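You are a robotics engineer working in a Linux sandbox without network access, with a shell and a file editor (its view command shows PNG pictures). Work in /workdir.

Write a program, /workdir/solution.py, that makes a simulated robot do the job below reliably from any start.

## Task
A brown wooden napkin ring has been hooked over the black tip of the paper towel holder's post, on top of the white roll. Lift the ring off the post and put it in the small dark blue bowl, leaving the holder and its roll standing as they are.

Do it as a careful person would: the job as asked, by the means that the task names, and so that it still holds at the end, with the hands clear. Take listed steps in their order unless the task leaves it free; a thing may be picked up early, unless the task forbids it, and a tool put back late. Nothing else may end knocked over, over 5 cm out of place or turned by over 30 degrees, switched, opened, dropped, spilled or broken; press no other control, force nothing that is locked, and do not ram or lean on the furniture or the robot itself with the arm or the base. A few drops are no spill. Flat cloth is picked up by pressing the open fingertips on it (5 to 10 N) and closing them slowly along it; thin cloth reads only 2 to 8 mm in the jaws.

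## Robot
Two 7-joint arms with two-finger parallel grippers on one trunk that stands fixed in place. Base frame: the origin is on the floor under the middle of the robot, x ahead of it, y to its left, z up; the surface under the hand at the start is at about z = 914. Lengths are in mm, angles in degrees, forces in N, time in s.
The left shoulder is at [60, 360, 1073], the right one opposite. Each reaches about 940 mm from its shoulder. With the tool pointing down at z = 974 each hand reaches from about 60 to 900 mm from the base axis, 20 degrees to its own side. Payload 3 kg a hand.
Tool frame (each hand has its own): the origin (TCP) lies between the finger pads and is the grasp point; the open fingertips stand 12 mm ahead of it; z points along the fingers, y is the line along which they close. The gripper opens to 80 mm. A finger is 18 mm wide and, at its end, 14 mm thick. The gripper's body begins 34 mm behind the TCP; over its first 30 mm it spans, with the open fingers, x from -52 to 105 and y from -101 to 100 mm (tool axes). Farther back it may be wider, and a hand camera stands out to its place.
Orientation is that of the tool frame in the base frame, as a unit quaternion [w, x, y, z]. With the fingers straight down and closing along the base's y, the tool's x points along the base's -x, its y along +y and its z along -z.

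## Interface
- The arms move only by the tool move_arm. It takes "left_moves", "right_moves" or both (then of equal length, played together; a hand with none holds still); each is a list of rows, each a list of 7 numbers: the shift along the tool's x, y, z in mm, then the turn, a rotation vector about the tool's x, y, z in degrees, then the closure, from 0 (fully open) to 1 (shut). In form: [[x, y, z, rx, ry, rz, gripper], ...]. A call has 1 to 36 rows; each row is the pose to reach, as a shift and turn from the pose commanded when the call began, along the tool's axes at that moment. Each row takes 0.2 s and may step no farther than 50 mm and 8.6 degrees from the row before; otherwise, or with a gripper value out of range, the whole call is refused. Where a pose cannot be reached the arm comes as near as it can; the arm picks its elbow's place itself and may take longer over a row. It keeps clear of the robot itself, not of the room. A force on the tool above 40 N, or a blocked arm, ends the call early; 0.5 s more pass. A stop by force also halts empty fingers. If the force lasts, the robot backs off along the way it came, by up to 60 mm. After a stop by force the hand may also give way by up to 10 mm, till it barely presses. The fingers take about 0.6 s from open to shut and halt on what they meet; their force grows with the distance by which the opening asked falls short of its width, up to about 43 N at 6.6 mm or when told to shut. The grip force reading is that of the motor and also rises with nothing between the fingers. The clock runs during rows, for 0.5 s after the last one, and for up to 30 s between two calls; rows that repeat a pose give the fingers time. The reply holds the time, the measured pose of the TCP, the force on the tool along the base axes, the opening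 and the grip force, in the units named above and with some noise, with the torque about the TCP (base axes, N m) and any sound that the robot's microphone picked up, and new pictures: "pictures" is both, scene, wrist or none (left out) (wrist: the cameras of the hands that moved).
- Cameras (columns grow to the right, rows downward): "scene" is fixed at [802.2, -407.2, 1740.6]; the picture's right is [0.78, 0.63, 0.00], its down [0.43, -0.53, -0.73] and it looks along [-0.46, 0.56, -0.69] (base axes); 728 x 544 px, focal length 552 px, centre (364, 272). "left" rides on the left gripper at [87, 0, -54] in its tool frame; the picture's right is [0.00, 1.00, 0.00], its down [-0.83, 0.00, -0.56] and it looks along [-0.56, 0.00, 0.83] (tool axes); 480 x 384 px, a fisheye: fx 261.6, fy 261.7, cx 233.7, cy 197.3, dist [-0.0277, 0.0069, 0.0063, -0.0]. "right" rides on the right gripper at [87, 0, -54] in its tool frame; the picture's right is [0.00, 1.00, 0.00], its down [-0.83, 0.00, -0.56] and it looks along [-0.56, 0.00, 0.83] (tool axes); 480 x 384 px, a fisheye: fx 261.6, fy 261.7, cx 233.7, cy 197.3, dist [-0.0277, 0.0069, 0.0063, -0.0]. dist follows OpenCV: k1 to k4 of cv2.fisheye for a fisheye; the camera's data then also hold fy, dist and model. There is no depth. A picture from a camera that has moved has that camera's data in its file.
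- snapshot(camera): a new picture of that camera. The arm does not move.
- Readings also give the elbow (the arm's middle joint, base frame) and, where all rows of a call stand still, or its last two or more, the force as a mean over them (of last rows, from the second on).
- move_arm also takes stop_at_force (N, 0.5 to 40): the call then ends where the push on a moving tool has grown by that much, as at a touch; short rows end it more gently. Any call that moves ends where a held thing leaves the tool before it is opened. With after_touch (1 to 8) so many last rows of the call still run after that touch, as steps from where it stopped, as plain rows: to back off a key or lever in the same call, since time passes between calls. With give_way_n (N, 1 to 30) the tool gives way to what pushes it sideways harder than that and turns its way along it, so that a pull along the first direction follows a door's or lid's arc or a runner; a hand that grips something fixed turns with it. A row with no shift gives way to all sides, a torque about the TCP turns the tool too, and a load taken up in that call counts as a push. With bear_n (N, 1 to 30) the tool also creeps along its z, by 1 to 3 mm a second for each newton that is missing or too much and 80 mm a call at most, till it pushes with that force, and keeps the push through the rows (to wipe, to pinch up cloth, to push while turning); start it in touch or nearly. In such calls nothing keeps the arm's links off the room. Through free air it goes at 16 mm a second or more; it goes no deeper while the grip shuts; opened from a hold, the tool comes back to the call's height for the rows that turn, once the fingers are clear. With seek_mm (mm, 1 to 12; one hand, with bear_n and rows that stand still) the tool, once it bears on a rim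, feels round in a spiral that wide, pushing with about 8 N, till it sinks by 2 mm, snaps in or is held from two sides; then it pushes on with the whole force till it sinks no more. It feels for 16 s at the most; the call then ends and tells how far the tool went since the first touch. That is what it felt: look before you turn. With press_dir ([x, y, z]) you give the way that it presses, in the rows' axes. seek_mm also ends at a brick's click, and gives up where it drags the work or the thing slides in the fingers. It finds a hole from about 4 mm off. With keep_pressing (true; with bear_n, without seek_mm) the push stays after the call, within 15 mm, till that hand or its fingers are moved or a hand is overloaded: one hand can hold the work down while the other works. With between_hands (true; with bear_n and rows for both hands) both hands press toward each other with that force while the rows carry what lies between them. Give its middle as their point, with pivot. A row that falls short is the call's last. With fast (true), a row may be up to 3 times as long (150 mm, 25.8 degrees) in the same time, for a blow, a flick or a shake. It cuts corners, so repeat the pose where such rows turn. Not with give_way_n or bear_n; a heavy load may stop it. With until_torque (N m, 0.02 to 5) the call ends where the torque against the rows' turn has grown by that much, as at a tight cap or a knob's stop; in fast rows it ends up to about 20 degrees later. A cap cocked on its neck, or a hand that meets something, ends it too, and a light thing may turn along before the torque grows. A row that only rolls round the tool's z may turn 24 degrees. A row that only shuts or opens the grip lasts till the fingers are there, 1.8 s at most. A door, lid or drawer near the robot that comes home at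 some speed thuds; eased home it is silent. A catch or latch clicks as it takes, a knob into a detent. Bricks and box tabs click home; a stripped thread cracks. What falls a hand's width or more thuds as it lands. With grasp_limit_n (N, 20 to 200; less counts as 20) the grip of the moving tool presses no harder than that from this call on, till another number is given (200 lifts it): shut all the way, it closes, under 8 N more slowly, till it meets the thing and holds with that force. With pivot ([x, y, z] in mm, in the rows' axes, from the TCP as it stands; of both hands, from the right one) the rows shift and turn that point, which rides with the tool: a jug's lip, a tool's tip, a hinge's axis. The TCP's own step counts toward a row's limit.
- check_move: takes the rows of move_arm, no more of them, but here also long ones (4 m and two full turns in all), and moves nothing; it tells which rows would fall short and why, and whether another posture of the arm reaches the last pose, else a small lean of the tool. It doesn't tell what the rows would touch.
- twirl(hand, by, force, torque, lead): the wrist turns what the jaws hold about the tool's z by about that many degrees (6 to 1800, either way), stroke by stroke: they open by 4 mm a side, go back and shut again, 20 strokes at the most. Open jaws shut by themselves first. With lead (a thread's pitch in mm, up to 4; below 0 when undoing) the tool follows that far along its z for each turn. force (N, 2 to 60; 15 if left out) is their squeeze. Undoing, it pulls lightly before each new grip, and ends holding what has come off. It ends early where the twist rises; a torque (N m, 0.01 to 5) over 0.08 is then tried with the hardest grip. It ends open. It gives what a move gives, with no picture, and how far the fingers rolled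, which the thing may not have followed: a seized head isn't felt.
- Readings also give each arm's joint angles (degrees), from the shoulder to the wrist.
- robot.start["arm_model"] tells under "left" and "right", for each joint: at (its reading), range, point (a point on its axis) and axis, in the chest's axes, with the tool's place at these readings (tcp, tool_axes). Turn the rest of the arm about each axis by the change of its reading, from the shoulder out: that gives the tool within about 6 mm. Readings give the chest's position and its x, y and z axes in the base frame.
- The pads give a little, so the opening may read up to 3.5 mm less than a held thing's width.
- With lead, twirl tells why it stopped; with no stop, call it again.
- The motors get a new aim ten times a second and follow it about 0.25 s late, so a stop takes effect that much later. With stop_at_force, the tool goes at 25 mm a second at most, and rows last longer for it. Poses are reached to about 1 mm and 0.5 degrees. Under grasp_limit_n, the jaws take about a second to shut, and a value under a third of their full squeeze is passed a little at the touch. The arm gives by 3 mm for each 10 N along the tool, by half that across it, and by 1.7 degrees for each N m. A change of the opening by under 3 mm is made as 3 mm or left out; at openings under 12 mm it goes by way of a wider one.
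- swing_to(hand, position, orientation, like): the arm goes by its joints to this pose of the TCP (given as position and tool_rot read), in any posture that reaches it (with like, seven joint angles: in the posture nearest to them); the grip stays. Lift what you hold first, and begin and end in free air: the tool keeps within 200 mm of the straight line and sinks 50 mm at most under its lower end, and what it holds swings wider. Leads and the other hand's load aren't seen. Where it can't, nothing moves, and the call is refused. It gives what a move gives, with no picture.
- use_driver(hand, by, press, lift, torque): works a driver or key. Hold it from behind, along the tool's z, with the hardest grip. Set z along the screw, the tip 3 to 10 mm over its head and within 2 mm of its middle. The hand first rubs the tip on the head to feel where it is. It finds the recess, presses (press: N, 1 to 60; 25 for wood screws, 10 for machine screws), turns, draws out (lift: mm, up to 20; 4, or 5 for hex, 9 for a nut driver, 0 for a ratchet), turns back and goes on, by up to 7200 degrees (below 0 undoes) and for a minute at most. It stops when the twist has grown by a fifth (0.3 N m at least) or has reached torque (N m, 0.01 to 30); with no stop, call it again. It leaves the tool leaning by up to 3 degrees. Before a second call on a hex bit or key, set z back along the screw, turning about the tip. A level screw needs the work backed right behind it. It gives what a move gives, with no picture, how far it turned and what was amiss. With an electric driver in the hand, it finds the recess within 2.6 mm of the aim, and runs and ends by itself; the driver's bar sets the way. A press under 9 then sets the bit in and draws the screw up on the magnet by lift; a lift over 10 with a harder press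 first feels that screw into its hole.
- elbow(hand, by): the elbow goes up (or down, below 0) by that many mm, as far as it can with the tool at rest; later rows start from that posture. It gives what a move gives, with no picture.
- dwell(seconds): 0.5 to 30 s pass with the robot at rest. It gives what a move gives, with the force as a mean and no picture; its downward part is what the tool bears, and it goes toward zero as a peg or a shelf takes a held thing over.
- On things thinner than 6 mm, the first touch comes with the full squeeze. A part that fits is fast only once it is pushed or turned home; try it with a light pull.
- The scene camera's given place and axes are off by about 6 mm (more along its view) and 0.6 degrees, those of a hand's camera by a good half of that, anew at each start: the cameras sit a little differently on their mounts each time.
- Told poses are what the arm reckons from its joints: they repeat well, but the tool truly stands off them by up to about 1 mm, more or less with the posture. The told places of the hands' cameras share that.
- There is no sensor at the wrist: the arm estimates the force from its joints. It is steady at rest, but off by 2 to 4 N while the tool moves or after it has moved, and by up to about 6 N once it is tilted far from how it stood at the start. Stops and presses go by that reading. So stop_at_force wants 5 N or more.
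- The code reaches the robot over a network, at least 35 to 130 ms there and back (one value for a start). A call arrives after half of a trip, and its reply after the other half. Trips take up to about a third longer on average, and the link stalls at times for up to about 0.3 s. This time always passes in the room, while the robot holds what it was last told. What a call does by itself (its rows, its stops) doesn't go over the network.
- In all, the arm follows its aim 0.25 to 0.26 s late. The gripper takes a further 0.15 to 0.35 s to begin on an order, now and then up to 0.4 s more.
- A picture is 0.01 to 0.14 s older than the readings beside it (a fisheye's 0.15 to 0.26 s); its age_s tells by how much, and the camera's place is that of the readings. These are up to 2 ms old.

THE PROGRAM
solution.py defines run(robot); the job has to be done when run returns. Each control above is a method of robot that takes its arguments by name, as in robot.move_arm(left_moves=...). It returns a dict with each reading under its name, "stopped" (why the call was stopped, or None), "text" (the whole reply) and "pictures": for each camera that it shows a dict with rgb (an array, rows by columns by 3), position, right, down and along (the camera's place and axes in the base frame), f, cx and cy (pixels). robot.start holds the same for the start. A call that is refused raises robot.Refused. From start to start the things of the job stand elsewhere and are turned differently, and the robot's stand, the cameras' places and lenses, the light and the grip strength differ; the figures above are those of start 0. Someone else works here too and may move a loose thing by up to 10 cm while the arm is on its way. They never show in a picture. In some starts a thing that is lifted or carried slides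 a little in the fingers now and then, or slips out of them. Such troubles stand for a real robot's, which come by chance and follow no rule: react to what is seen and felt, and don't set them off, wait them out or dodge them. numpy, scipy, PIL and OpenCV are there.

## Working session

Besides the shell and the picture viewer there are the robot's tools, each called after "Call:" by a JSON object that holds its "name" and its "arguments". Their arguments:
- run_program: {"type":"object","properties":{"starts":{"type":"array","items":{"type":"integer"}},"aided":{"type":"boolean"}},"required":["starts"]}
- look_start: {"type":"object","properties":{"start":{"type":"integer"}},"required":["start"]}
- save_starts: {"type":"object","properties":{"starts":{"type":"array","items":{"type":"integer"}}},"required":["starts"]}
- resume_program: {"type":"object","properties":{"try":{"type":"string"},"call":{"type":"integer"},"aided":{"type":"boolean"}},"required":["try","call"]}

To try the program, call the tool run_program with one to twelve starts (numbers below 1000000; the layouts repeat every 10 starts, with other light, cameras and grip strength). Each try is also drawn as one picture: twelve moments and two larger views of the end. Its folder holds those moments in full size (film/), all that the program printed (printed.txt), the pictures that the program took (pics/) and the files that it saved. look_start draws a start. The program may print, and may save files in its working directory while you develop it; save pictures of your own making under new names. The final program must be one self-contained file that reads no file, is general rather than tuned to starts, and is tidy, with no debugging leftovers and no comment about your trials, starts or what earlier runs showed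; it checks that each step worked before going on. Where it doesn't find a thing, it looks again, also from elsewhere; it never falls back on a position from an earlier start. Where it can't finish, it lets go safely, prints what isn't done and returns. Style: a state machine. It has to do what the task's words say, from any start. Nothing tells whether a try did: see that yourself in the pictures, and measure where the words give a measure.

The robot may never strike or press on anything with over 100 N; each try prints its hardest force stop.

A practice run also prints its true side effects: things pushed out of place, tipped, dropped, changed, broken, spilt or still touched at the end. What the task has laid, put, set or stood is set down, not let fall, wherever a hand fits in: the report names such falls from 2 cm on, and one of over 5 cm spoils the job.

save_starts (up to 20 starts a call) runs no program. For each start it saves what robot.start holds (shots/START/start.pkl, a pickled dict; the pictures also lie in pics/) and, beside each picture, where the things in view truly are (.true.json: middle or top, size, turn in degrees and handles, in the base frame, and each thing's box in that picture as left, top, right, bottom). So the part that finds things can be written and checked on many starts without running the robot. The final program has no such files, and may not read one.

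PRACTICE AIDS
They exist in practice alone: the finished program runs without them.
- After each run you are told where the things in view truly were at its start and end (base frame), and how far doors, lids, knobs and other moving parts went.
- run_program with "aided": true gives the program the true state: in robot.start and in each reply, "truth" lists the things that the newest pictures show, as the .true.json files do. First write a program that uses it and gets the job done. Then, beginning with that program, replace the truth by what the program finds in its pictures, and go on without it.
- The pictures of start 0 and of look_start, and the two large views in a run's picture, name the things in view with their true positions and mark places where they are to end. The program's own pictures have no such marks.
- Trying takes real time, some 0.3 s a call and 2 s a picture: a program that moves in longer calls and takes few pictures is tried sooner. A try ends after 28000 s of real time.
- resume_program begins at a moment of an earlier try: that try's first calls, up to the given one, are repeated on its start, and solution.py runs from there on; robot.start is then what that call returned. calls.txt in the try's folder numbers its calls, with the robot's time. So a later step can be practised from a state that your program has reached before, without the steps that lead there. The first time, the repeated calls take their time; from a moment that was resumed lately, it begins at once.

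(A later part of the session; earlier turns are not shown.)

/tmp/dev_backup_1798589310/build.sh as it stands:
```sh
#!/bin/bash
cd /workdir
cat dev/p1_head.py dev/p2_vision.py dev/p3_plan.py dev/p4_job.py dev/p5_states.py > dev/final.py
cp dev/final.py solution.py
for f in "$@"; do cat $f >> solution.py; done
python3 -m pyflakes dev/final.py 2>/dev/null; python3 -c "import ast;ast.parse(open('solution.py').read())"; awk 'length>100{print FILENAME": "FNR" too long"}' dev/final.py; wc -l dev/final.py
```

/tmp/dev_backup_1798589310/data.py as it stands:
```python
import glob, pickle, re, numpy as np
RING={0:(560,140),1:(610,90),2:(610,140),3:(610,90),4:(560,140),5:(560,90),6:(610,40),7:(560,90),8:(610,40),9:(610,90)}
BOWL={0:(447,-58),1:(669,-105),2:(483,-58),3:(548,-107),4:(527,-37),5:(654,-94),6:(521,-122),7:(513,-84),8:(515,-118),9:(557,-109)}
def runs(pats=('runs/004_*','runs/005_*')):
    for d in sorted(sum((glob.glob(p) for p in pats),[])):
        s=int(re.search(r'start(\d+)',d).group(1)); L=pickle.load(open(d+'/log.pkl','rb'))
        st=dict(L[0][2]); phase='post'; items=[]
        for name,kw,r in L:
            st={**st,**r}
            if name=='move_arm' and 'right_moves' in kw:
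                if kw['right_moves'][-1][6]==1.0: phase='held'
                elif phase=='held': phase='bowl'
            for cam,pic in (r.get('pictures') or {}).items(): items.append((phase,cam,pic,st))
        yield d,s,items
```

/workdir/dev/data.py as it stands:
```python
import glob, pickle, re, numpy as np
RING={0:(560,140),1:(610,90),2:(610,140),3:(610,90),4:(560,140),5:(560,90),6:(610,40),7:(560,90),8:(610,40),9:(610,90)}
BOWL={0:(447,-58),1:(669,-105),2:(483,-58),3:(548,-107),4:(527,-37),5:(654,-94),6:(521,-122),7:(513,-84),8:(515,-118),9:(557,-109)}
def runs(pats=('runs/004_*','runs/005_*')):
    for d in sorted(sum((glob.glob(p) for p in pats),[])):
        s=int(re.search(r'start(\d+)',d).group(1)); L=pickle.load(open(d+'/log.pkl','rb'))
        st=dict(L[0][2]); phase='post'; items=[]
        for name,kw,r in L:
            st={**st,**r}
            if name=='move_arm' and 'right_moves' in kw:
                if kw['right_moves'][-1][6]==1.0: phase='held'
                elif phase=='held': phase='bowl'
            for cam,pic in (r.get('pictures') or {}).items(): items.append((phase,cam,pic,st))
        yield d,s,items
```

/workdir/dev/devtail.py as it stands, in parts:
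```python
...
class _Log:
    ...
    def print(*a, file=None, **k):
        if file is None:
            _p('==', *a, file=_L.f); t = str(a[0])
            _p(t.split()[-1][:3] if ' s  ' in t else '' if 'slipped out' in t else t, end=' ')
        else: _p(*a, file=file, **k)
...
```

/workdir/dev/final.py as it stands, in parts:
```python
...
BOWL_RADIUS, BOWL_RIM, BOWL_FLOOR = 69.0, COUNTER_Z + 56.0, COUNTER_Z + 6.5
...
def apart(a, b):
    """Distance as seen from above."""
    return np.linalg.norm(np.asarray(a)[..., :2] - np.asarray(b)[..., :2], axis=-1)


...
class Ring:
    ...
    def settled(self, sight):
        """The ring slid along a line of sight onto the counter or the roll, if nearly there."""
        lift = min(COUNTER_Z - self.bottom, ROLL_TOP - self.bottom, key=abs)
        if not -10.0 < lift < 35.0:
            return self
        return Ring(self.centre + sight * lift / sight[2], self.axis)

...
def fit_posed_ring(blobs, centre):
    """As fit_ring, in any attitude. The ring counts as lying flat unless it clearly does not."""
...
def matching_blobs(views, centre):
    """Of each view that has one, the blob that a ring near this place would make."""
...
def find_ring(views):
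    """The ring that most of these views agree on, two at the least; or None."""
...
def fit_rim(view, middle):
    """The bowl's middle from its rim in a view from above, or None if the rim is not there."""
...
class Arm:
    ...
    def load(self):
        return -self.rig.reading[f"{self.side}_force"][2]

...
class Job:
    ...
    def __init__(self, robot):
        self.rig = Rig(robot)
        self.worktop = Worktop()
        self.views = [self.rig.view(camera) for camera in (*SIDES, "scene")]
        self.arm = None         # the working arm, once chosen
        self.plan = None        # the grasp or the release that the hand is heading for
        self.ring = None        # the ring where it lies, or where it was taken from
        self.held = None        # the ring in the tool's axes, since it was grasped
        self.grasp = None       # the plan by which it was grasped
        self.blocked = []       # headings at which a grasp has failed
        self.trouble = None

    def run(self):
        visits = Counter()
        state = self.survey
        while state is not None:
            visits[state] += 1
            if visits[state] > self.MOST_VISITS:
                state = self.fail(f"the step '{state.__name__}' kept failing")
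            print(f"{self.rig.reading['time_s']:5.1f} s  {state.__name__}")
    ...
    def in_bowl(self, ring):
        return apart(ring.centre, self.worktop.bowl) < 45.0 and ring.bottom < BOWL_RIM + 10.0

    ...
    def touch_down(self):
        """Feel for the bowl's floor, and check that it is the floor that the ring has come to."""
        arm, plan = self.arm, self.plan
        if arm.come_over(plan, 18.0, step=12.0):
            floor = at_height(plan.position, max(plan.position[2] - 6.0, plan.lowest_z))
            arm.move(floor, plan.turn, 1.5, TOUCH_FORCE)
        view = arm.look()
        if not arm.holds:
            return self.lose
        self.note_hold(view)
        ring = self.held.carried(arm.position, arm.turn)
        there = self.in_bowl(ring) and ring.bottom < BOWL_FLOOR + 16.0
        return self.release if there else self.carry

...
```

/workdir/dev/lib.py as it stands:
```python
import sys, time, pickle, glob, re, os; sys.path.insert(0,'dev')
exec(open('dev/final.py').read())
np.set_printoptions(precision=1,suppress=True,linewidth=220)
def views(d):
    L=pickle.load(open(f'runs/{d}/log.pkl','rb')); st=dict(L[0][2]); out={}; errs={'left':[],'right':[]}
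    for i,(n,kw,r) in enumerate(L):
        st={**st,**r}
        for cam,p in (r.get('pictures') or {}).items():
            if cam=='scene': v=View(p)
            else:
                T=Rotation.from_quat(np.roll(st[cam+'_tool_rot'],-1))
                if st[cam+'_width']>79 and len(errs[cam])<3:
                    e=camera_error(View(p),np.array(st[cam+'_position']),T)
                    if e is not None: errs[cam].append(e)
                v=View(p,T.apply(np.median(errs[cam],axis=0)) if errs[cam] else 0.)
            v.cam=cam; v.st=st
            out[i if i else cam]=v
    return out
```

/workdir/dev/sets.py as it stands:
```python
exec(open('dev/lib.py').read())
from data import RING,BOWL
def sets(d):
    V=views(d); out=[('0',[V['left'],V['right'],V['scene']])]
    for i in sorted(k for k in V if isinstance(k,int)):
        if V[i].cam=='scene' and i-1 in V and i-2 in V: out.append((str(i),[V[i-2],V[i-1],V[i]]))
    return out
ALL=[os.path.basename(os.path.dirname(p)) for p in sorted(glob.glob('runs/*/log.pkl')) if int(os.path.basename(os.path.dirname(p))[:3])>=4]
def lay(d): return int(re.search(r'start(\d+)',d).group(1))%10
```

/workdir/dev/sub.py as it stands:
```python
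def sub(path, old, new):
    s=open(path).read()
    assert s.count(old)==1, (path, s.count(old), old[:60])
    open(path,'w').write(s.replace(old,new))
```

View /workdir/runs/017_start212/film.png

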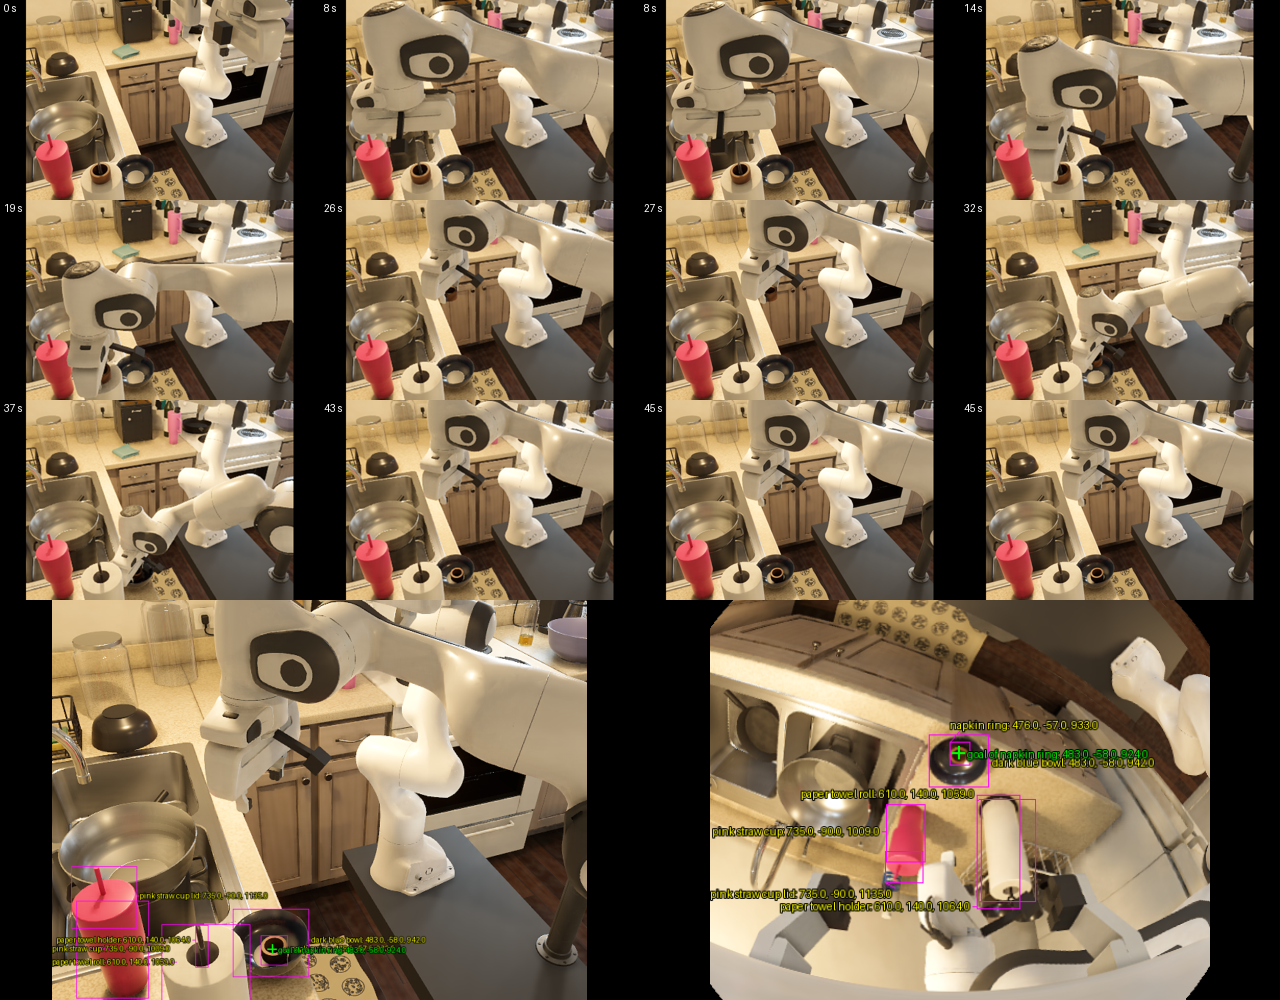

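```bash
cd /workdir; cat runs/017_start212/trace.txt | cut -c1-190
```

```text
      camera_error [-1.5  0.4  2.2]
      camera_error [-1.9  2.2 -1.5]
==   0.0 s  survey
      find_ring (array([ 618. ,  137.9, 1199.6]), 38)
      fit_rim [477.7 -59.2]
      fit_rim None
      fit_rim None
      find_bowl [477.7 -59.2]
      find_cup [741.1 -92.9]
      note_ring [ 618.   137.9 1221.4] [-12.1 -60.9  78.4]
      plan_grasp ('plan', array([ 618. ,  137.9, 1221.4]), array([ 75.8,   0. , 180. ]), 'up', array([-0., -0., -1.]), 80, np.float64(3.3), 1211)
      plan_release ('plan', array([477.7, -59.2, 944.9]), array([134.9,   0. , 180. ]), 'up', array([ 0., -0., -1.]), 57, np.float64(0.0), 944)
      plan_grasp ('plan', array([ 618. ,  137.9, 1221.4]), array([-100.8,   27.5, -180. ]), 'up', array([ 0.1,  0.5, -0.9]), 80, np.float64(16.6), 1215)
      plan_release ('plan', array([477.7, -59.2, 943.4]), array([-144.2,    0. , -180. ]), 'up', array([ 0.,  0., -1.]), 56, np.float64(9.3), 943)
==   0.0 s  approach
1 move_arm ('right', 6, None) 2.9 [249.9, -180.5, 1470.0] [1.1, 0.7, -0.3] 80.0 None
2 move_arm ('left', 21, None) 7.7 [618.1, 138.7, 1321.7] [-0.1, -1.3, -1.6] 80.0 None
3 snapshot left None None None None None
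      camera_error [-1.5 -0.4  1.9]
4 snapshot right None None None None None
      camera_error [-1.9  1.9 -1.5]
5 snapshot scene None None None None None
      fit_rim [483.2 -60.4]
      fit_rim None
      find_bowl [483.2 -60.4]
      find_cup [741.2 -88.6]
      note_ring [ 609.6  141.8 1209.5] [  0.   0. 100.]
      plan_grasp ('plan', array([ 609.6,  141.8, 1212. ]), array([158.4,   0. , 180. ]), 'up', array([ 0., -0., -1.]), 80, np.float64(0.0), 1211)
6 move_arm ('left', 16, None) 12.8 [610.0, 141.3, 1288.5] [-0.8, -1.2, -0.7] 80.0 None
7 move_arm ('left', 1, None) 13.6 [609.1, 142.0, 1262.2] [-1.0, -1.8, 0.1] 80.0 None
8 snapshot left None None None None None
      camera_error [-1.1  0.   1.9]
      note_ring [ 610.1  139.4 1209.5] [  0.   0. 100.]
      plan_grasp ('plan', array([ 610.1,  139.4, 1212. ]), array([158.2,   0. , 180. ]), 'up', array([ 0., -0., -1.]), 80, np.float64(0.0), 1211)
==  13.6 s  enclose
9 move_arm ('left', 1, None) 14.7 [610.3, 139.2, 1257.3] [-0.2, -2.5, -1.2] 80.0 None
10 move_arm ('left', 10, 6.0) 17.4 [610.2, 139.3, 1212.0] [0.2, -1.7, -0.1] 80.0 None
11 snapshot left None None None None None
==  17.4 s  close
12 move_arm ('left', 2, None) 19.5 [610.3, 139.4, 1211.1] [0.6, -1.3, 0.0] 48.8 None
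==  19.5 s  lift
13 move_arm ('left', 12, 6.0) 22.5 [610.0, 139.9, 1267.0] [-0.7, -0.2, -2.8] 48.8 None
==  22.5 s  carry
      plan_release ('plan', array([483.3, -60.5, 943.4]), array([135.2,   0. , 180. ]), 'up', array([ 0., -0., -1.]), 56, np.float64(13.1), 943)
14 move_arm ('left', 1, None) 23.9 [610.1, 140.1, 1288.5] [1.0, -2.9, -2.0] 48.8 None
15 move_arm ('left', 9, None) 26.3 [482.7, -60.9, 1290.0] [0.9, 0.2, -1.5] 48.8 None
16 snapshot left None None None None None
17 snapshot right None None None None None
      camera_error [-1.1  1.9 -1.5]
18 snapshot scene None None None None None
      note_hold [-0.5  1.4  3.3] [   0.1   -0.  -100. ]
      fit_rim [479.5 -57.1]
      fit_rim None
      find_bowl [479.5 -57.1]
      find_cup [740.7 -92.2]
      find_holder [608.6 140.4]
      plan_release ('plan', array([478.2, -57.7, 944.4]), array([135.2,   0. , 180. ]), 'up', array([ 0., -0., -1.]), 56, np.float64(12.2), 944)
==  26.3 s  lower
      plan_release ('plan', array([478.2, -57.7, 944.4]), array([135.2,   0. , 180. ]), 'up', array([ 0., -0., -1.]), 56, np.float64(12.2), 944)
19 move_arm ('left', 7, None) 30.0 [478.4, -57.1, 1103.5] [-0.3, -3.4, -1.4] 48.8 None
20 snapshot left None None None None None
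      fit_rim [480.6 -57.2]
      note_hold [-0.5  1.4  3.3] [   0.1   -0.  -100. ]
      plan_release ('plan', array([479.3, -57.8, 944.4]), array([135.2,   0. , 180. ]), 'up', array([ 0., -0., -1.]), 56, np.float64(12.2), 944)
21 move_arm ('left', 4, None) 32.1 [479.5, -58.3, 1015.1] [-0.8, -0.2, -0.3] 48.8 None
22 snapshot left None None None None None
      fit_rim [481.6 -58.3]
      note_hold [-0.5  1.4  3.3] [   0.1   -0.  -100. ]
      plan_release ('plan', array([480.2, -58.9, 944.4]), array([135.2,   0. , 180. ]), 'up', array([ 0., -0., -1.]), 56, np.float64(12.2), 944)
==  32.1 s  touch_down
23 move_arm ('left', 5, None) 34.4 [479.7, -58.6, 961.6] [-0.2, -2.6, 0.0] 48.8 None
24 move_arm ('left', 12, 6.0) 37.5 [480.4, -59.2, 945.6] [0.5, -1.0, 0.0] 48.8 None
25 snapshot left None None None None None
      note_hold [-0.5  1.4  3.3] [   0.1   -0.  -100. ]
==  37.5 s  release
26 move_arm ('left', 2, None) 39.1 [480.3, -59.2, 945.4] [0.5, -1.2, 0.2] 57.8 None
==  39.1 s  withdraw
27 move_arm ('left', 2, None) 40.1 [480.0, -59.5, 999.8] [1.0, -2.6, 0.0] 57.8 None
28 move_arm ('left', 11, None) 42.9 [479.1, -60.0, 1289.7] [0.5, -2.7, -1.4] 57.8 None
29 move_arm ('left', 2, None) 44.4 [479.0, -59.9, 1289.6] [0.4, -2.6, -1.3] 79.8 None
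30 snapshot left None None None None None
31 snapshot right None None None None None
32 snapshot scene None None None None None
==  44.4 s  survey
      find_ring (array([478.9, -57.1, 908. ]), 46)
      fit_rim [479.5 -57.1]
      fit_rim None
      find_bowl [479.5 -57.1]
      find_cup [740.5 -90.1]
      find_holder [608.6 140.4]
      note_ring [478.9 -57.1 939.6] [ -1.8 -72.5  68.9]
==  44.4 s  finish
      find_holder [608.6 140.4]
== Done: the ring lies in the bowl.
```

```bash
cd /workdir; cat > dev/t29.py <<'E'
exec(open('dev/sets.py').read())
from multiprocessing import Pool
NAT=[d for d in ALL if d[:3] in ('004','005','010','011','012','017','018','019','020','021','022')]
def one(d):
    L=pickle.load(open(f'runs/{d}/log.pkl','rb')); V=views(d); l=lay(d); out={'d':d}
    true=np.array([*RING[l],1209.5]); bowl=np.array(BOWL[l],float)
    shut=[i for i,(n,kw,r) in enumerate(L) if n=='move_arm' and (kw.get('right_moves') or kw.get('left_moves'))[-1][6]==1.0]
    if not shut: return out
    side='right' if 'right_moves' in L[shut[0]][1] else 'left'
    idx=sorted(k for k in V if isinstance(k,int))
    pre=[i for i in idx if i<shut[0] and V[i].cam==side and apart(V[i].st[side+'_position'],true)<20 and V[i].st[side+'_position'][2]>1240]
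    if len(pre)>=2:
        g=matching_blobs([V[pre[-1]],V[pre[-2]]],true); r=fit_posed_ring(g,true+(2,2,0))[0].settled(g[0].sight); out['near']=(r.centre-true,round(r.tilt))
    held=[i for i in idx if shut[0]<i and i<=shut[-1]+1 and V[i].cam==side and V[i].st[side+'_position'][2]<1150]
    out['rim']=[(round(V[i].st[side+'_position'][2]),None if m is None else round(float(apart(m,bowl)),1)) for i in held for m in [fit_rim(V[i],bowl+(2,-2))] if apart(V[i].st[side+'_position'],bowl)<20]
    k,vs=sets(d)[-1]
    if int(k)>shut[-1] and d!='011_start13':
        r=find_ring(vs); out['end']=None if r is None else (round(float(apart(r.centre,bowl))),round(r.centre[2]-933),round(r.tilt))
    return out
if __name__=='__main__':
    R=Pool(2).map(one,NAT); print(len(R))
    N=[(r['d'],*r['near']) for r in R if 'near' in r]
    print('near',np.percentile([np.linalg.norm(n[1]) for n in N],[50,90,100]),[n for n in N if n[2] or np.linalg.norm(n[1])>4])
    for lo,hi in ((1060,1150),(980,1060),(900,980)):
        X=[(r['d'],e) for r in R for z,e in r.get('rim',[]) if lo<=z<hi]
        print('rim',lo,len(X),'none',[d for d,e in X if e is None],np.percentile([e for d,e in X if e is not None],[50,90,100]))
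    X=[(r['d'],r['end']) for r in R if 'end' in r]
    print('end',len(X),[x for x in X if x[1] is None or x[1][0]>20 or abs(x[1][1])>20])
E
time OMP_NUM_THREADS=1 python3 dev/t29.py 2>&1 | tail -30; cat runs/01[0127]_*/trace.txt | grep note_hold | tr -d '[]' | awk '{printf "%d %d %d\n",$2,$3,$4}' | sort | uniq -c | sort -k1nr | awk '{printf "%s:(%s,%s,%s) ",$1,$2,$3,$4}'
```

```text
59
near [1.2 2.2 3.2] []
rim 1060 57 none [] [1.7 2.4 3.9]
rim 980 57 none [] [1.  1.9 2.4]
rim 900 57 none ['010_start46'] [2.5 4.9 7.1]
end 57 [('012_start13', (46, -41, 0)), ('017_start13', (37, -34, 0)), ('017_start212', (4, -25, 46))]
19:(0,0,4) 9:(-1,0,6) 9:(-2,0,5) 9:(0,0,5) 7:(-1,-1,8) 7:(0,0,6) 7:(1,0,5) 6:(-2,0,7) 5:(-1,0,5) 5:(1,0,4) 4:(-1,-1,6) 4:(-2,0,6) 4:(0,0,3) 4:(0,0,7) 4:(0,1,3) 4:(1,0,2) 4:(1,0,3) 3:(-2,0,4) 3:(-3,0,6) 3:(-3,0,7) 2:(-1,0,4) 2:(-2,-1,6) 2:(-4,-1,7) 2:(0,-1,6) 2:(1,0,6) 2:(2,0,3) 2:(2,0,4) 2:(2,0,5) 2:(2,0,6) 2:(5,-1,3) 1:(-1,-1,5) 1:(-1,-1,7) 1:(-1,0,10) 1:(-1,0,2) 1:(-1,0,7) 1:(-15,0,11) 1:(-2,-1,7) 1:(-2,-1,8) 1:(-2,-1,9) 1:(-2,-2,8) 1:(-2,0,8) 1:(-3,-1,10) 1:(-3,-1,7) 1:(-3,-1,8) 1:(-3,-2,7) 1:(-3,0,4) 1:(-3,0,5) 1:(-3,0,8) 1:(-3,0,9) 1:(-4,-1,8) 1:(-4,-2,8) 1:(-4,0,8) 1:(-5,-1,7) 1:(-5,-2,7) 1:(-5,-2,9) 1:(-5,0,7) 1:(-6,-1,6) 1:(-6,-2,9) 1:(-7,-3,13) 1:(-8,-2,13) 1:(-8,-2,14) 1:(0,-1,3) 1:(0,-1,4) 1:(0,-1,5) 1:(0,-1,7) 1:(0,-1,8) 1:(1,-1,2) 1:(2,-1,6) 1:(2,0,2) 1:(3,0,2) 1:(3,0,3) 1:(3,0,5) 1:(4,-1,3) 
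real	0m51.029s
user	1m33.461s
sys	0m2.850s
```

```bash
cd /workdir; python3 - <<'E'
exec(open('dev/sub.py').read())
p='dev/p5_states.py'
sub(p,'''        there = self.in_bowl(ring) and ring.bottom < BOWL_FLOOR + 16.0
''','''        # From this close the rim may be hidden, so missing it counts only the first time.
        rim = fit_rim(view, self.worktop.bowl) is not None or self.visits[self.touch_down] > 1
        there = rim and self.in_bowl(ring) and ring.bottom < BOWL_FLOOR + 16.0
''')
p='dev/p4_job.py'
sub(p,'''        self.trouble = None

    def run(self):
        visits = Counter()
        state = self.survey
        while state is not None:
            visits[state] += 1
            if visits[state] > self.MOST_VISITS:
''','''        self.visits = Counter()
        self.trouble = None

    def run(self):
        state = self.survey
        while state is not None:
            self.visits[state] += 1
            if self.visits[state] > self.MOST_VISITS:
''')
E
dev/build.sh; cmp solution.py dev/final.py && echo same; python3 - <<'E'
import ast,re
s=open('/workdir/solution.py').read(); t=ast.parse(s)
names=set()
for n in ast.walk(t):
    if isinstance(n,(ast.FunctionDef,ast.ClassDef)): names.add(n.name)
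    if isinstance(n,ast.Name) and isinstance(n.ctx,ast.Store): names.add(n.id)
    if isinstance(n,ast.Attribute) and isinstance(n.ctx,ast.Store): names.add(n.attr)
    if isinstance(n,ast.alias): names.add((n.asname or n.name))
print('used once:',[n for n in names if len(re.findall(r'\b'+n+r'\b',s))<2])
print([l for l in s.splitlines() if re.search(r'open\(|pickle|truth|trial|debug|TODO|\bstarts?\b.*#|#.*\b(start|run|try|tries)s?\b',l)])
E
sed -n '/^class Job/,$p' solution.py
```

```text
1052 dev/final.py
same
used once: []
[]
class Job:
    """The state machine. Each state is a method that returns the next one, or None at the end."""

    MOST_VISITS = 8
    # Where a hand looks from for what is missing: x, y toward its own side, z, heading inward.
    LOOKOUTS = ((420.0, 150.0, 1380.0, 15.0), (520.0, 40.0, 1330.0, 10.0),
                (330.0, 90.0, 1340.0, -10.0), (560.0, 230.0, 1300.0, 45.0))

    def __init__(self, robot):
        self.rig = Rig(robot)
        self.worktop = Worktop()
        self.views = [self.rig.view(camera) for camera in (*SIDES, "scene")]
        self.arm = None         # the working arm, once chosen
        self.plan = None        # the grasp or the release that the hand is heading for
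        self.ring = None        # the ring where it lies, or where it was taken from
        self.held = None        # the ring in the tool's axes, since it was grasped
        self.grasp = None       # the plan by which it was grasped
        self.blocked = []       # headings at which a grasp has failed
        self.visits = Counter()
        self.trouble = None

    def run(self):
        state = self.survey
        while state is not None:
            self.visits[state] += 1
            if self.visits[state] > self.MOST_VISITS:
                state = self.fail(f"the step '{state.__name__}' kept failing")
            print(f"{self.rig.reading['time_s']:5.1f} s  {state.__name__}")
            try:
                state = state()
            except self.rig.robot.Refused as refusal:
                state = None if self.trouble else self.fail(f"a move was refused ({refusal})")
        print(f"Not done: {self.trouble}." if self.trouble else "Done: the ring lies in the bowl.")

    def fail(self, trouble):
        self.trouble = trouble
        return self.give_up

    # Looking

    def look_all(self, arm):
        """New views from all cameras, that hand's first."""
        self.views = [arm.look(), self.other(arm).look(), self.rig.look("scene")]
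        return self.views

    def look_around(self):
        """Yields the latest views, and then views from one lookout after another."""
        yield self.views
        for arm in [self.arm] if self.arm else self.rig.arms.values():
            self.park(self.other(arm))
            own = SIDES[arm.side]
            for x, y, z, heading in self.LOOKOUTS:
                arm.fly(np.array([x, own * y, z]), attitude(-own * heading))
                yield self.look_all(arm)

    def other(self, arm):
        return next(other for other in self.rig.arms.values() if other is not arm)

    def park(self, arm):
        """Draw a hand back toward the trunk, from where its camera overlooks the counter."""
        own = SIDES[arm.side]
        beside = 200.0 if self.worktop.holder is None else own * self.worktop.holder[1] + 140.0
        position = np.array([250.0, own * np.clip(beside, 180.0, 280.0), 1470.0])
        if np.linalg.norm(position - arm.position) > 40.0:
            arm.fly(position, attitude(-own * 25.0, 8.0))

    def note_things(self, views):
        """Bring the worktop up to date; tells whether the bowl was seen."""
        top = self.worktop
        bowl, cup = find_bowl(views), find_cup(views)
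        top.bowl = top.bowl if bowl is None else bowl
        top.cup = top.cup if cup is None else cup
        if self.held is not None:
            holder = find_holder(views, top.holder, top.bowl)
            if holder is not None and apart(holder, top.holder) > 30.0:
                top.holder = holder
        return bowl is not None

    def note_ring(self, ring):
        """Until it is first taken, the ring also shows where the holder stands."""
        self.ring = ring
        if self.held is None:
            self.worktop.holder = ring.centre[:2]

    def note_hold(self, view):
        """Note how the ring sits between the fingers, as it may have slid."""
        arm = self.arm
        expected = self.held.carried(arm.position, arm.turn)
        blobs = matching_blobs([view], expected.centre)
        for free_axis in (False, True) if blobs else ():
            ring, misfit = fit_ring(blobs, expected, free_axis)
            if misfit < 2.5 and np.linalg.norm(ring.centre - arm.position) < 35.0:
                self.held = ring.seen_from(arm.position, arm.turn)
                break

    # Judging

    def in_bowl(self, ring):
        return apart(ring.centre, self.worktop.bowl) < 45.0 and ring.bottom < BOWL_RIM + 10.0

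    @property
    def delivered(self):
        return self.held is not None and self.in_bowl(self.ring)

    def choose_hand(self):
        """Choose the hand that best takes the ring to the bowl; tells whether there is one."""
        choices = []
        for arm in self.rig.arms.values():
            grasp = plan_grasp(self.worktop, arm.shoulder, self.ring, self.blocked)
            release = grasp and plan_release(
                self.worktop, arm.shoulder, self.ring.seen_from(grasp.position, grasp.turn))
            if release:
                # The nearer arm has more ways into a bowl that has been moved meanwhile.
                cost = grasp.cost + release.cost + 0.2 * apart(arm.shoulder, self.worktop.bowl)
                choices.append((cost, arm, grasp))
        if choices:
            _, self.arm, self.plan = min(choices, key=lambda choice: choice[0])
        return bool(choices)

    # States

    def survey(self):
        """Look until the ring is seen in the bowl, or until there is a way to get it there."""
        earlier = []
        for views in self.look_around():
            ring = find_ring(views + earlier)
            earlier.append(views[0])
            if self.note_things(views) and ring is not None:
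                self.note_ring(ring.settled(UP))
                if self.delivered:
                    return self.finish
                if self.choose_hand():
                    return self.approach
        return self.fail("the ring or the bowl was not found where a hand can get at it")

    def approach(self):
        """Come down toward the ring in stages, each time measuring it and planning anew."""
        arm, views = self.arm, []
        self.park(self.other(arm))
        top = TRAVEL_Z - self.plan.position[2]
        for height in ([top] if top > 150.0 else []) + [100.0, 50.0]:
            # Low down there may be things that the plan knows nothing of.
            force = BUMP_FORCE if self.plan.position[2] + height < ROLL_TOP else None
            if not arm.come_over(self.plan, height, force=force):
                return self.avoid
            if views:
                views = [arm.look(), views[0]]
            else:
                views = self.look_all(arm)
                self.note_things(views)
            if not matching_blobs(views[:1], self.ring.centre):
                return self.withdraw
            blobs = matching_blobs(views, self.ring.centre)
            self.note_ring(fit_posed_ring(blobs, self.ring.centre)[0].settled(blobs[0].sight))
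            self.plan = plan_grasp(self.worktop, arm.shoulder, self.ring, self.blocked)
            if self.plan is None or self.delivered:
                return self.withdraw
        return self.enclose

    def enclose(self):
        """Lower the open fingers around the ring; if it shows, it must lie between them."""
        arm, plan = self.arm, self.plan
        arm.grip(plan.opening)
        if not (arm.come_over(plan, 45.0) and arm.move(plan.position, plan.turn, 5.0, TOUCH_FORCE)):
            return self.avoid
        blobs = matching_blobs([arm.look()], self.ring.centre)
        if blobs and apart(fit_ring(blobs, self.ring)[0].centre, self.ring.centre) > 7.0:
            return self.avoid
        return self.close

    def close(self):
        """Shut the fingers; they must halt at the ring's width."""
        arm = self.arm
        arm.grip(0.0)
        held = self.ring.seen_from(arm.position, arm.turn).squared()
        if abs(arm.width - held.width) > 7.0:
            return self.avoid
        self.held, self.grasp = held, self.plan
        return self.lift

    def lift(self):
        """Draw the ring off the post and up. If it snags, it goes back the way it came."""
        arm, plan = self.arm, self.plan
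        unloaded, passed = max(arm.load, 0.0), [plan.position]
        for shift in self.worktop.way_out(self.ring):
            arrived = arm.move(plan.position + shift, plan.turn, 5.0, TOUCH_FORCE)
            if not arm.holds:
                return self.lose
            if not arrived or arm.load - unloaded > SNAG_FORCE:
                for position in reversed(passed):
                    arm.move(position, plan.turn, 2.0, TOUCH_FORCE)
                return self.avoid
            passed.append(plan.position + shift)
        self.blocked = []
        return self.carry

    def carry(self):
        """Bring the ring over the bowl, and find the bowl again from there."""
        arm = self.arm
        plan = plan_release(self.worktop, arm.shoulder, self.held)
        if plan is not None:
            arm.fly(at_height(plan.position, TRAVEL_Z), plan.turn)
        self.look_all(arm)
        for views in self.look_around():
            if not arm.holds:
                return self.lose
            self.note_hold(views[0])
            if self.note_things(views) and plan_release(self.worktop, arm.shoulder, self.held):
                return self.lower
        return self.put_back

    def lower(self):
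        """Come down into the bowl in stages, each time checking the bowl's rim and the hold."""
        arm = self.arm
        for height in (160.0, 70.0, None):
            self.plan = plan_release(self.worktop, arm.shoulder, self.held)
            if self.plan is None:
                return self.carry
            if height is None:
                return self.touch_down
            arrived = arm.come_over(self.plan, height)
            view = arm.look()
            if not arm.holds:
                return self.lose
            bowl = fit_rim(view, self.worktop.bowl)
            if not arrived or bowl is None:
                return self.carry
            self.worktop.bowl = bowl
            self.note_hold(view)

    def touch_down(self):
        """Feel for the bowl's floor, and check that it is the floor that the ring has come to."""
        arm, plan = self.arm, self.plan
        if arm.come_over(plan, 18.0, step=12.0):
            floor = at_height(plan.position, max(plan.position[2] - 6.0, plan.lowest_z))
            arm.move(floor, plan.turn, 1.5, TOUCH_FORCE)
        view = arm.look()
        if not arm.holds:
            return self.lose
        self.note_hold(view)
        ring = self.held.carried(arm.position, arm.turn)
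        # From this close the rim may be hidden, so missing it counts only the first time.
        rim = fit_rim(view, self.worktop.bowl) is not None or self.visits[self.touch_down] > 1
        there = rim and self.in_bowl(ring) and ring.bottom < BOWL_FLOOR + 16.0
        return self.release if there else self.carry

    def release(self):
        """Open just enough to let go without touching the bowl."""
        self.arm.grip(max(self.plan.opening, self.arm.width + 9.0))
        return self.withdraw

    def put_back(self):
        """This hand cannot get the ring into the bowl: set it down where it was taken from."""
        arm, grasp = self.arm, self.grasp
        place = self.ring.centre - grasp.turn.apply(self.held.centre)
        arm.come_over(replace(grasp, position=place), LIFT)
        arm.move(place, grasp.turn, 1.5, TOUCH_FORCE)
        arm.grip(grasp.opening)
        return self.withdraw

    def lose(self):
        """The jaws have shut on nothing: the ring has to be looked for where it fell."""
        print("The ring slipped out of the fingers.")
        return self.withdraw

    def avoid(self):
        """This grasp did not work: the next one comes at the ring another way."""
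        self.blocked.append(self.plan.heading)
        self.arm.grip(self.plan.opening)
        return self.withdraw

    def withdraw(self):
        """Take the empty hand up, clear of all things, and look at what there is now."""
        self.arm.rise()
        self.arm.grip(FULL_OPENING)
        self.look_all(self.arm)
        return self.survey

    def finish(self):
        """The ring is in the bowl and the hands are clear; see that the holder still stands."""
        for views in self.look_around():
            if find_holder(views, self.worktop.holder, self.worktop.bowl) is not None:
                return None
        return self.fail("the ring is in the bowl, but the holder was not seen standing")

    def give_up(self):
        """Set down a ring that is still held, and take the hand away."""
        if self.arm is not None:
            if self.arm.holds and self.grasp is not None:
                self.put_back()
            self.arm.rise()


def run(robot):
    Job(robot).run()
```

Call:
{"name": "run_program", "arguments": {"starts": [47,48,49,50,51,52,53,54,55,56,57,58]}}

```text
start 47: the program ran to its end; ended at 37 s after 31 calls; force stops 0; side effects: none; picture: runs/018_start47/film.png
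truly, at the start (base frame, mm): napkin ring middle [560.0, 90.0, 1209.0], turned -90.0 degrees; dark blue bowl middle [513.0, -84.0, 942.0], turned -51.0 degrees; paper towel roll middle [560.0, 90.0, 1059.0], turned -90.0 degrees
truly, at the end (base frame, mm): napkin ring middle [509.0, -87.0, 933.0], turned -104.0 degrees; dark blue bowl middle [513.0, -84.0, 942.0], turned -51.0 degrees; pink straw cup lid middle [734.0, -140.0, 1135.0], turned -90.0 degrees; paper towel roll middle [560.0, 90.0, 1059.0], turned -90.0 degrees; pink straw cup middle [734.0, -140.0, 1009.0], turned -90.0 degrees; paper towel holder middle [560.0, 90.0, 1064.0], turned -90.0 degrees
truly, parts that move: cutlery top drawer slides from 0 (shut) to 380 (open) mm: 0 at the start, 0 to 0 on the way, 0 at the end
  0.0 s  survey
  0.0 s  approach
  8.2 s  enclose
 11.9 s  close
 14.0 s  lift
 16.9 s  carry
 19.9 s  lower
 24.6 s  touch_down
 29.8 s  release
 31.2 s  withdraw
 36.5 s  survey
 36.5 s  finish
Done: the ring lies in the bowl.

start 48: the program ran to its end; ended at 36 s after 31 calls; force stops 0; side effects: none; picture: runs/018_start48/film.png
truly, at the start (base frame, mm): napkin ring middle [610.0, 40.0, 1209.0], turned -90.0 degrees; dark blue bowl middle [515.0, -118.0, 942.0], turned -90.0 degrees; paper towel roll middle [610.0, 40.0, 1059.0], turned -90.0 degrees; pink straw cup lid middle [680.0, -148.0, 1135.0], turned -90.0 degrees
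truly, at the end (base frame, mm): napkin ring middle [508.0, -120.0, 933.0], turned -99.0 degrees; dark blue bowl middle [515.0, -118.0, 942.0], turned -90.0 degrees; pink straw cup lid middle [680.0, -148.0, 1135.0], turned -90.0 degrees; paper towel roll middle [610.0, 40.0, 1059.0], turned -90.0 degrees; pink straw cup middle [680.0, -148.0, 1009.0], turned -90.0 degrees; paper towel holder middle [610.0, 40.0, 1064.0], turned -90.0 degrees
truly, parts that move: cutlery top drawer slides from 0 (shut) to 380 (open) mm: 0 at the start, 0 to 0 on the way, 0 at the end
  0.0 s  survey
  0.0 s  approach
  8.3 s  enclose
 11.9 s  close
 13.9 s  lift
 16.8 s  carry
 19.8 s  lower
 24.0 s  touch_down
 28.9 s  release
 30.4 s  withdraw
 35.5 s  survey
 35.5 s  finish
Done: the ring lies in the bowl.

start 49: the program ran to its end; ended at 36 s after 31 calls; force stops 0; side effects: none; picture: runs/018_start49/film.png
truly, at the start (base frame, mm): napkin ring middle [610.0, 90.0, 1209.0], turned -90.0 degrees; dark blue bowl middle [557.0, -109.0, 942.0], turned -178.0 degrees; paper towel roll middle [610.0, 90.0, 1059.0], turned -90.0 degrees
truly, at the end (base frame, mm): napkin ring middle [552.0, -111.0, 933.0], turned -103.0 degrees; dark blue bowl middle [557.0, -109.0, 942.0], turned -178.0 degrees; paper towel roll middle [610.0, 90.0, 1059.0], turned -90.0 degrees; pink straw cup lid middle [806.0, -140.0, 1135.0], turned -90.0 degrees; pink straw cup middle [806.0, -140.0, 1009.0], turned -90.0 degrees; paper towel holder middle [610.0, 90.0, 1064.0], turned -90.0 degrees
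  0.0 s  survey
  0.0 s  approach
  8.8 s  enclose
 12.2 s  close
 14.3 s  lift
 17.1 s  carry
 20.0 s  lower
 24.0 s  touch_down
 29.0 s  release
 30.4 s  withdraw
 35.7 s  survey
 35.7 s  finish
Done: the ring lies in the bowl.

start 50: the program ran to its end; ended at 34 s after 31 calls; force stops 0; side effects: none; picture: runs/018_start50/film.png
truly, at the start (base frame, mm): napkin ring middle [560.0, 140.0, 1209.0], turned -90.0 degrees; dark blue bowl middle [447.0, -58.0, 942.0], turned -53.0 degrees
truly, at the end (base frame, mm): napkin ring middle [445.0, -60.0, 933.0], turned -97.0 degrees; dark blue bowl middle [447.0, -58.0, 942.0], turned -53.0 degrees; pink straw cup lid middle [668.0, -90.0, 1135.0], turned -90.0 degrees; paper towel roll middle [560.0, 140.0, 1059.0], turned -90.0 degrees; pink straw cup middle [668.0, -90.0, 1009.0], turned -90.0 degrees; paper towel holder middle [560.0, 140.0, 1064.0], turned -90.0 degrees
  0.0 s  survey
  0.0 s  approach
  7.7 s  enclose
 11.2 s  close
 13.1 s  lift
 15.8 s  carry
 18.9 s  lower
 22.8 s  touch_down
 27.5 s  release
 28.9 s  withdraw
 34.0 s  survey
 34.0 s  finish
Done: the ring lies in the bowl.

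start 51: the program ran to its end; ended at 36 s after 31 calls; force stops 0; side effects: none; picture: runs/018_start51/film.png
truly, at the start (base frame, mm): napkin ring middle [610.0, 90.0, 1209.0], turned -90.0 degrees; dark blue bowl middle [669.0, -105.0, 942.0], turned -24.0 degrees
truly, at the end (base frame, mm): napkin ring middle [662.0, -108.0, 933.0], turned -103.0 degrees; dark blue bowl middle [669.0, -105.0, 942.0], turned -24.0 degrees; pink straw cup lid middle [868.0, -140.0, 1135.0], turned -90.0 degrees; paper towel roll middle [610.0, 90.0, 1059.0], turned -90.0 degrees; pink straw cup middle [868.0, -140.0, 1009.0], turned -90.0 degrees; bottle of dish soap cap middle [990.0, -120.0, 1149.0], turned -90.0 degrees; paper towel holder middle [610.0, 90.0, 1064.0], turned -90.0 degrees; bottle of dish soap middle [990.0, -120.0, 1028.0], turned -90.0 degrees; steel mixing bowl middle [695.0, -397.0, 976.0], turned -90.0 degrees
truly, parts that move: kitchen sink hot tap turns from 0 (shut) to 85 (open) degrees: 0 at the start, 0 to 0 on the way, 0 at the end; cutlery top drawer slides from 0 (shut) to 380 (open) mm: 0 at the start, 0 to 0 on the way, 0 at the end
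  0.0 s  survey
  0.0 s  approach
  8.0 s  enclose
 11.6 s  close
 13.8 s  lift
 16.6 s  carry
 19.6 s  lower
 23.8 s  touch_down
 28.7 s  release
 30.0 s  withdraw
 35.2 s  survey
 35.2 s  finish
Done: the ring lies in the bowl.

start 52: the program ran to its end; ended at 39 s after 31 calls; force stops 0; side effects: none; picture: runs/018_start52/film.png
truly, at the start (base frame, mm): napkin ring middle [610.0, 140.0, 1209.0], turned -90.0 degrees; dark blue bowl middle [483.0, -58.0, 942.0], turned 91.0 degrees; paper towel roll middle [610.0, 140.0, 1059.0], turned -90.0 degrees
truly, at the end (base frame, mm): napkin ring middle [478.0, -60.0, 933.0], turned -98.0 degrees; dark blue bowl middle [483.0, -58.0, 942.0], turned 91.0 degrees; pink straw cup lid middle [735.0, -90.0, 1135.0], turned -90.0 degrees; paper towel roll middle [610.0, 140.0, 1059.0], turned -90.0 degrees; pink straw cup middle [735.0, -90.0, 1009.0], turned -90.0 degrees; paper towel holder middle [610.0, 140.0, 1064.0], turned -90.0 degrees
  0.0 s  survey
  0.0 s  approach
 10.5 s  enclose
 14.2 s  close
 16.5 s  lift
 19.5 s  carry
 22.8 s  lower
 27.0 s  touch_down
 32.3 s  release
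 33.9 s  withdraw
 39.1 s  survey
 39.1 s  finish
Done: the ring lies in the bowl.

start 53: the program ran to its end; ended at 34 s after 31 calls; force stops 0; side effects: none; picture: runs/018_start53/film.png
truly, at the start (base frame, mm): napkin ring middle [610.0, 90.0, 1209.0], turned -90.0 degrees; dark blue bowl middle [548.0, -107.0, 942.0], turned 53.0 degrees
truly, at the end (base frame, mm): napkin ring middle [541.0, -112.0, 933.0], turned -96.0 degrees; dark blue bowl middle [548.0, -107.0, 942.0], turned 53.0 degrees; pink straw cup lid middle [738.0, -140.0, 1135.0], turned -90.0 degrees; paper towel roll middle [610.0, 90.0, 1059.0], turned -90.0 degrees; pink straw cup middle [738.0, -140.0, 1009.0], turned -90.0 degrees; paper towel holder middle [610.0, 90.0, 1064.0], turned -90.0 degrees
  0.0 s  survey
  0.0 s  approach
  7.8 s  enclose
 11.2 s  close
 13.2 s  lift
 15.9 s  carry
 18.9 s  lower
 22.8 s  touch_down
 27.8 s  release
 29.2 s  withdraw
 34.3 s  survey
 34.3 s  finish
Done: the ring lies in the bowl.

start 54: the program ran to its end; ended at 36 s after 31 calls; force stops 0; side effects: none; picture: runs/018_start54/film.png
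truly, at the start (base frame, mm): napkin ring middle [560.0, 140.0, 1209.0], turned -90.0 degrees; dark blue bowl middle [527.0, -37.0, 942.0], turned 60.0 degrees; paper towel roll middle [560.0, 140.0, 1059.0], turned -90.0 degrees
truly, at the end (base frame, mm): napkin ring middle [520.0, -41.0, 933.0], turned -100.0 degrees; dark blue bowl middle [527.0, -37.0, 942.0], turned 60.0 degrees; pink straw cup lid middle [704.0, -90.0, 1135.0], turned -90.0 degrees; paper towel roll middle [560.0, 140.0, 1059.0], turned -90.0 degrees; pink straw cup middle [704.0, -90.0, 1009.0], turned -90.0 degrees; paper towel holder middle [560.0, 140.0, 1064.0], turned -90.0 degrees; bottle of dish soap cap middle [940.0, -70.0, 1149.0], turned -90.0 degrees
truly, parts that move: cutlery top drawer slides from 0 (shut) to 380 (open) mm: 0 at the start, 0 to 0 on the way, 0 at the end
  0.0 s  survey
  0.0 s  approach
  8.4 s  enclose
 12.0 s  close
 14.0 s  lift
 16.9 s  carry
 19.9 s  lower
 23.9 s  touch_down
 28.8 s  release
 30.1 s  withdraw
 35.2 s  survey
 35.2 s  finish
Done: the ring lies in the bowl.

start 55: the program ran to its end; ended at 37 s after 31 calls; force stops 0; side effects: none; picture: runs/018_start55/film.png
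truly, at the start (base frame, mm): napkin ring middle [560.0, 90.0, 1209.0], turned -90.0 degrees; dark blue bowl middle [654.0, -94.0, 942.0], turned 94.0 degrees; paper towel roll middle [560.0, 90.0, 1059.0], turned -90.0 degrees; paper towel holder middle [560.0, 90.0, 1064.0], turned -90.0 degrees
truly, at the end (base frame, mm): napkin ring middle [649.0, -96.0, 933.0], turned -109.0 degrees; dark blue bowl middle [654.0, -94.0, 942.0], turned 94.0 degrees; pink straw cup lid middle [789.0, -140.0, 1135.0], turned -90.0 degrees; paper towel roll middle [560.0, 90.0, 1059.0], turned -90.0 degrees; pink straw cup middle [789.0, -140.0, 1009.0], turned -90.0 degrees; bottle of dish soap cap middle [940.0, -120.0, 1149.0], turned -90.0 degrees; bottle of dish soap middle [940.0, -120.0, 1028.0], turned -90.0 degrees; paper towel holder middle [560.0, 90.0, 1064.0], turned -90.0 degrees; steel mixing bowl middle [645.0, -397.0, 976.0], turned -90.0 degrees
truly, parts that move: kitchen sink hot tap turns from 0 (shut) to 85 (open) degrees: 0 at the start, 0 to 0 on the way, 0 at the end
  0.0 s  survey
  0.0 s  approach
  9.8 s  enclose
 13.1 s  close
 15.3 s  lift
 18.0 s  carry
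 21.3 s  lower
 25.9 s  touch_down
 30.8 s  release
 32.0 s  withdraw
 37.1 s  survey
 37.1 s  finish
Done: the ring lies in the bowl.

start 56: the program ran to its end; ended at 38 s after 31 calls; force stops 0; side effects: none; picture: runs/018_start56/film.png
truly, at the start (base frame, mm): napkin ring middle [610.0, 40.0, 1209.0], turned -90.0 degrees; dark blue bowl middle [521.0, -122.0, 942.0], turned -101.0 degrees; paper towel roll middle [610.0, 40.0, 1059.0], turned -90.0 degrees
truly, at the end (base frame, mm): napkin ring middle [516.0, -125.0, 933.0], turned -96.0 degrees; dark blue bowl middle [521.0, -122.0, 942.0], turned -101.0 degrees; paper towel roll middle [610.0, 40.0, 1059.0], turned -90.0 degrees; pink straw cup lid middle [808.0, -190.0, 1135.0], turned -90.0 degrees; paper towel holder middle [610.0, 40.0, 1064.0], turned -90.0 degrees; pink straw cup middle [808.0, -190.0, 1009.0], turned -90.0 degrees
truly, parts that move: cutlery top drawer slides from 0 (shut) to 380 (open) mm: 0 at the start, 0 to 0 on the way, 0 at the end
  0.0 s  survey
  0.0 s  approach
  8.8 s  enclose
 12.5 s  close
 14.7 s  lift
 17.8 s  carry
 20.8 s  lower
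 25.9 s  touch_down
 30.8 s  release
 32.6 s  withdraw
 37.9 s  survey
 37.9 s  finish
Done: the ring lies in the bowl.

start 57: the program ran to its end; ended at 36 s after 31 calls; force stops 0; side effects: none; picture: runs/018_start57/film.png
truly, at the start (base frame, mm): napkin ring middle [560.0, 90.0, 1209.0], turned -90.0 degrees; dark blue bowl middle [513.0, -84.0, 942.0], turned -51.0 degrees
truly, at the end (base frame, mm): napkin ring middle [508.0, -86.0, 933.0], turned -104.0 degrees; dark blue bowl middle [513.0, -84.0, 942.0], turned -51.0 degrees; pink straw cup lid middle [734.0, -140.0, 1135.0], turned -90.0 degrees; paper towel roll middle [560.0, 90.0, 1059.0], turned -90.0 degrees; pink straw cup middle [734.0, -140.0, 1009.0], turned -90.0 degrees; paper towel holder middle [560.0, 90.0, 1064.0], turned -90.0 degrees
truly, parts that move: cutlery top drawer slides from 0 (shut) to 380 (open) mm: 0 at the start, 0 to 0 on the way, 0 at the end
  0.0 s  survey
  0.0 s  approach
  7.8 s  enclose
 11.3 s  close
 13.5 s  lift
 16.6 s  carry
 19.8 s  lower
 24.5 s  touch_down
 29.4 s  release
 30.7 s  withdraw
 35.9 s  survey
 35.9 s  finish
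Done: the ring lies in the bowl.

start 58: the program ran to its end; ended at 35 s after 31 calls; force stops 0; side effects: none; picture: runs/018_start58/film.png
truly, at the start (base frame, mm): napkin ring middle [610.0, 40.0, 1209.0], turned -90.0 degrees; dark blue bowl middle [515.0, -118.0, 942.0], turned -90.0 degrees; pink straw cup lid middle [680.0, -148.0, 1135.0], turned -90.0 degrees; paper towel roll middle [610.0, 40.0, 1059.0], turned -90.0 degrees
truly, at the end (base frame, mm): napkin ring middle [512.0, -119.0, 933.0], turned -98.0 degrees; dark blue bowl middle [515.0, -118.0, 942.0], turned -90.0 degrees; pink straw cup lid middle [680.0, -148.0, 1135.0], turned -90.0 degrees; paper towel roll middle [610.0, 40.0, 1059.0], turned -90.0 degrees; pink straw cup middle [680.0, -148.0, 1009.0], turned -90.0 degrees; paper towel holder middle [610.0, 40.0, 1064.0], turned -90.0 degrees
truly, parts that move: cutlery top drawer slides from 0 (shut) to 380 (open) mm: 0 at the start, 0 to 0 on the way, 0 at the end
  0.0 s  survey
  0.0 s  approach
  8.2 s  enclose
 11.4 s  close
 13.3 s  lift
 16.1 s  carry
 19.1 s  lower
 23.4 s  touch_down
 28.0 s  release
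 29.4 s  withdraw
 34.5 s  survey
 34.5 s  finish
Done: the ring lies in the bowl.
```

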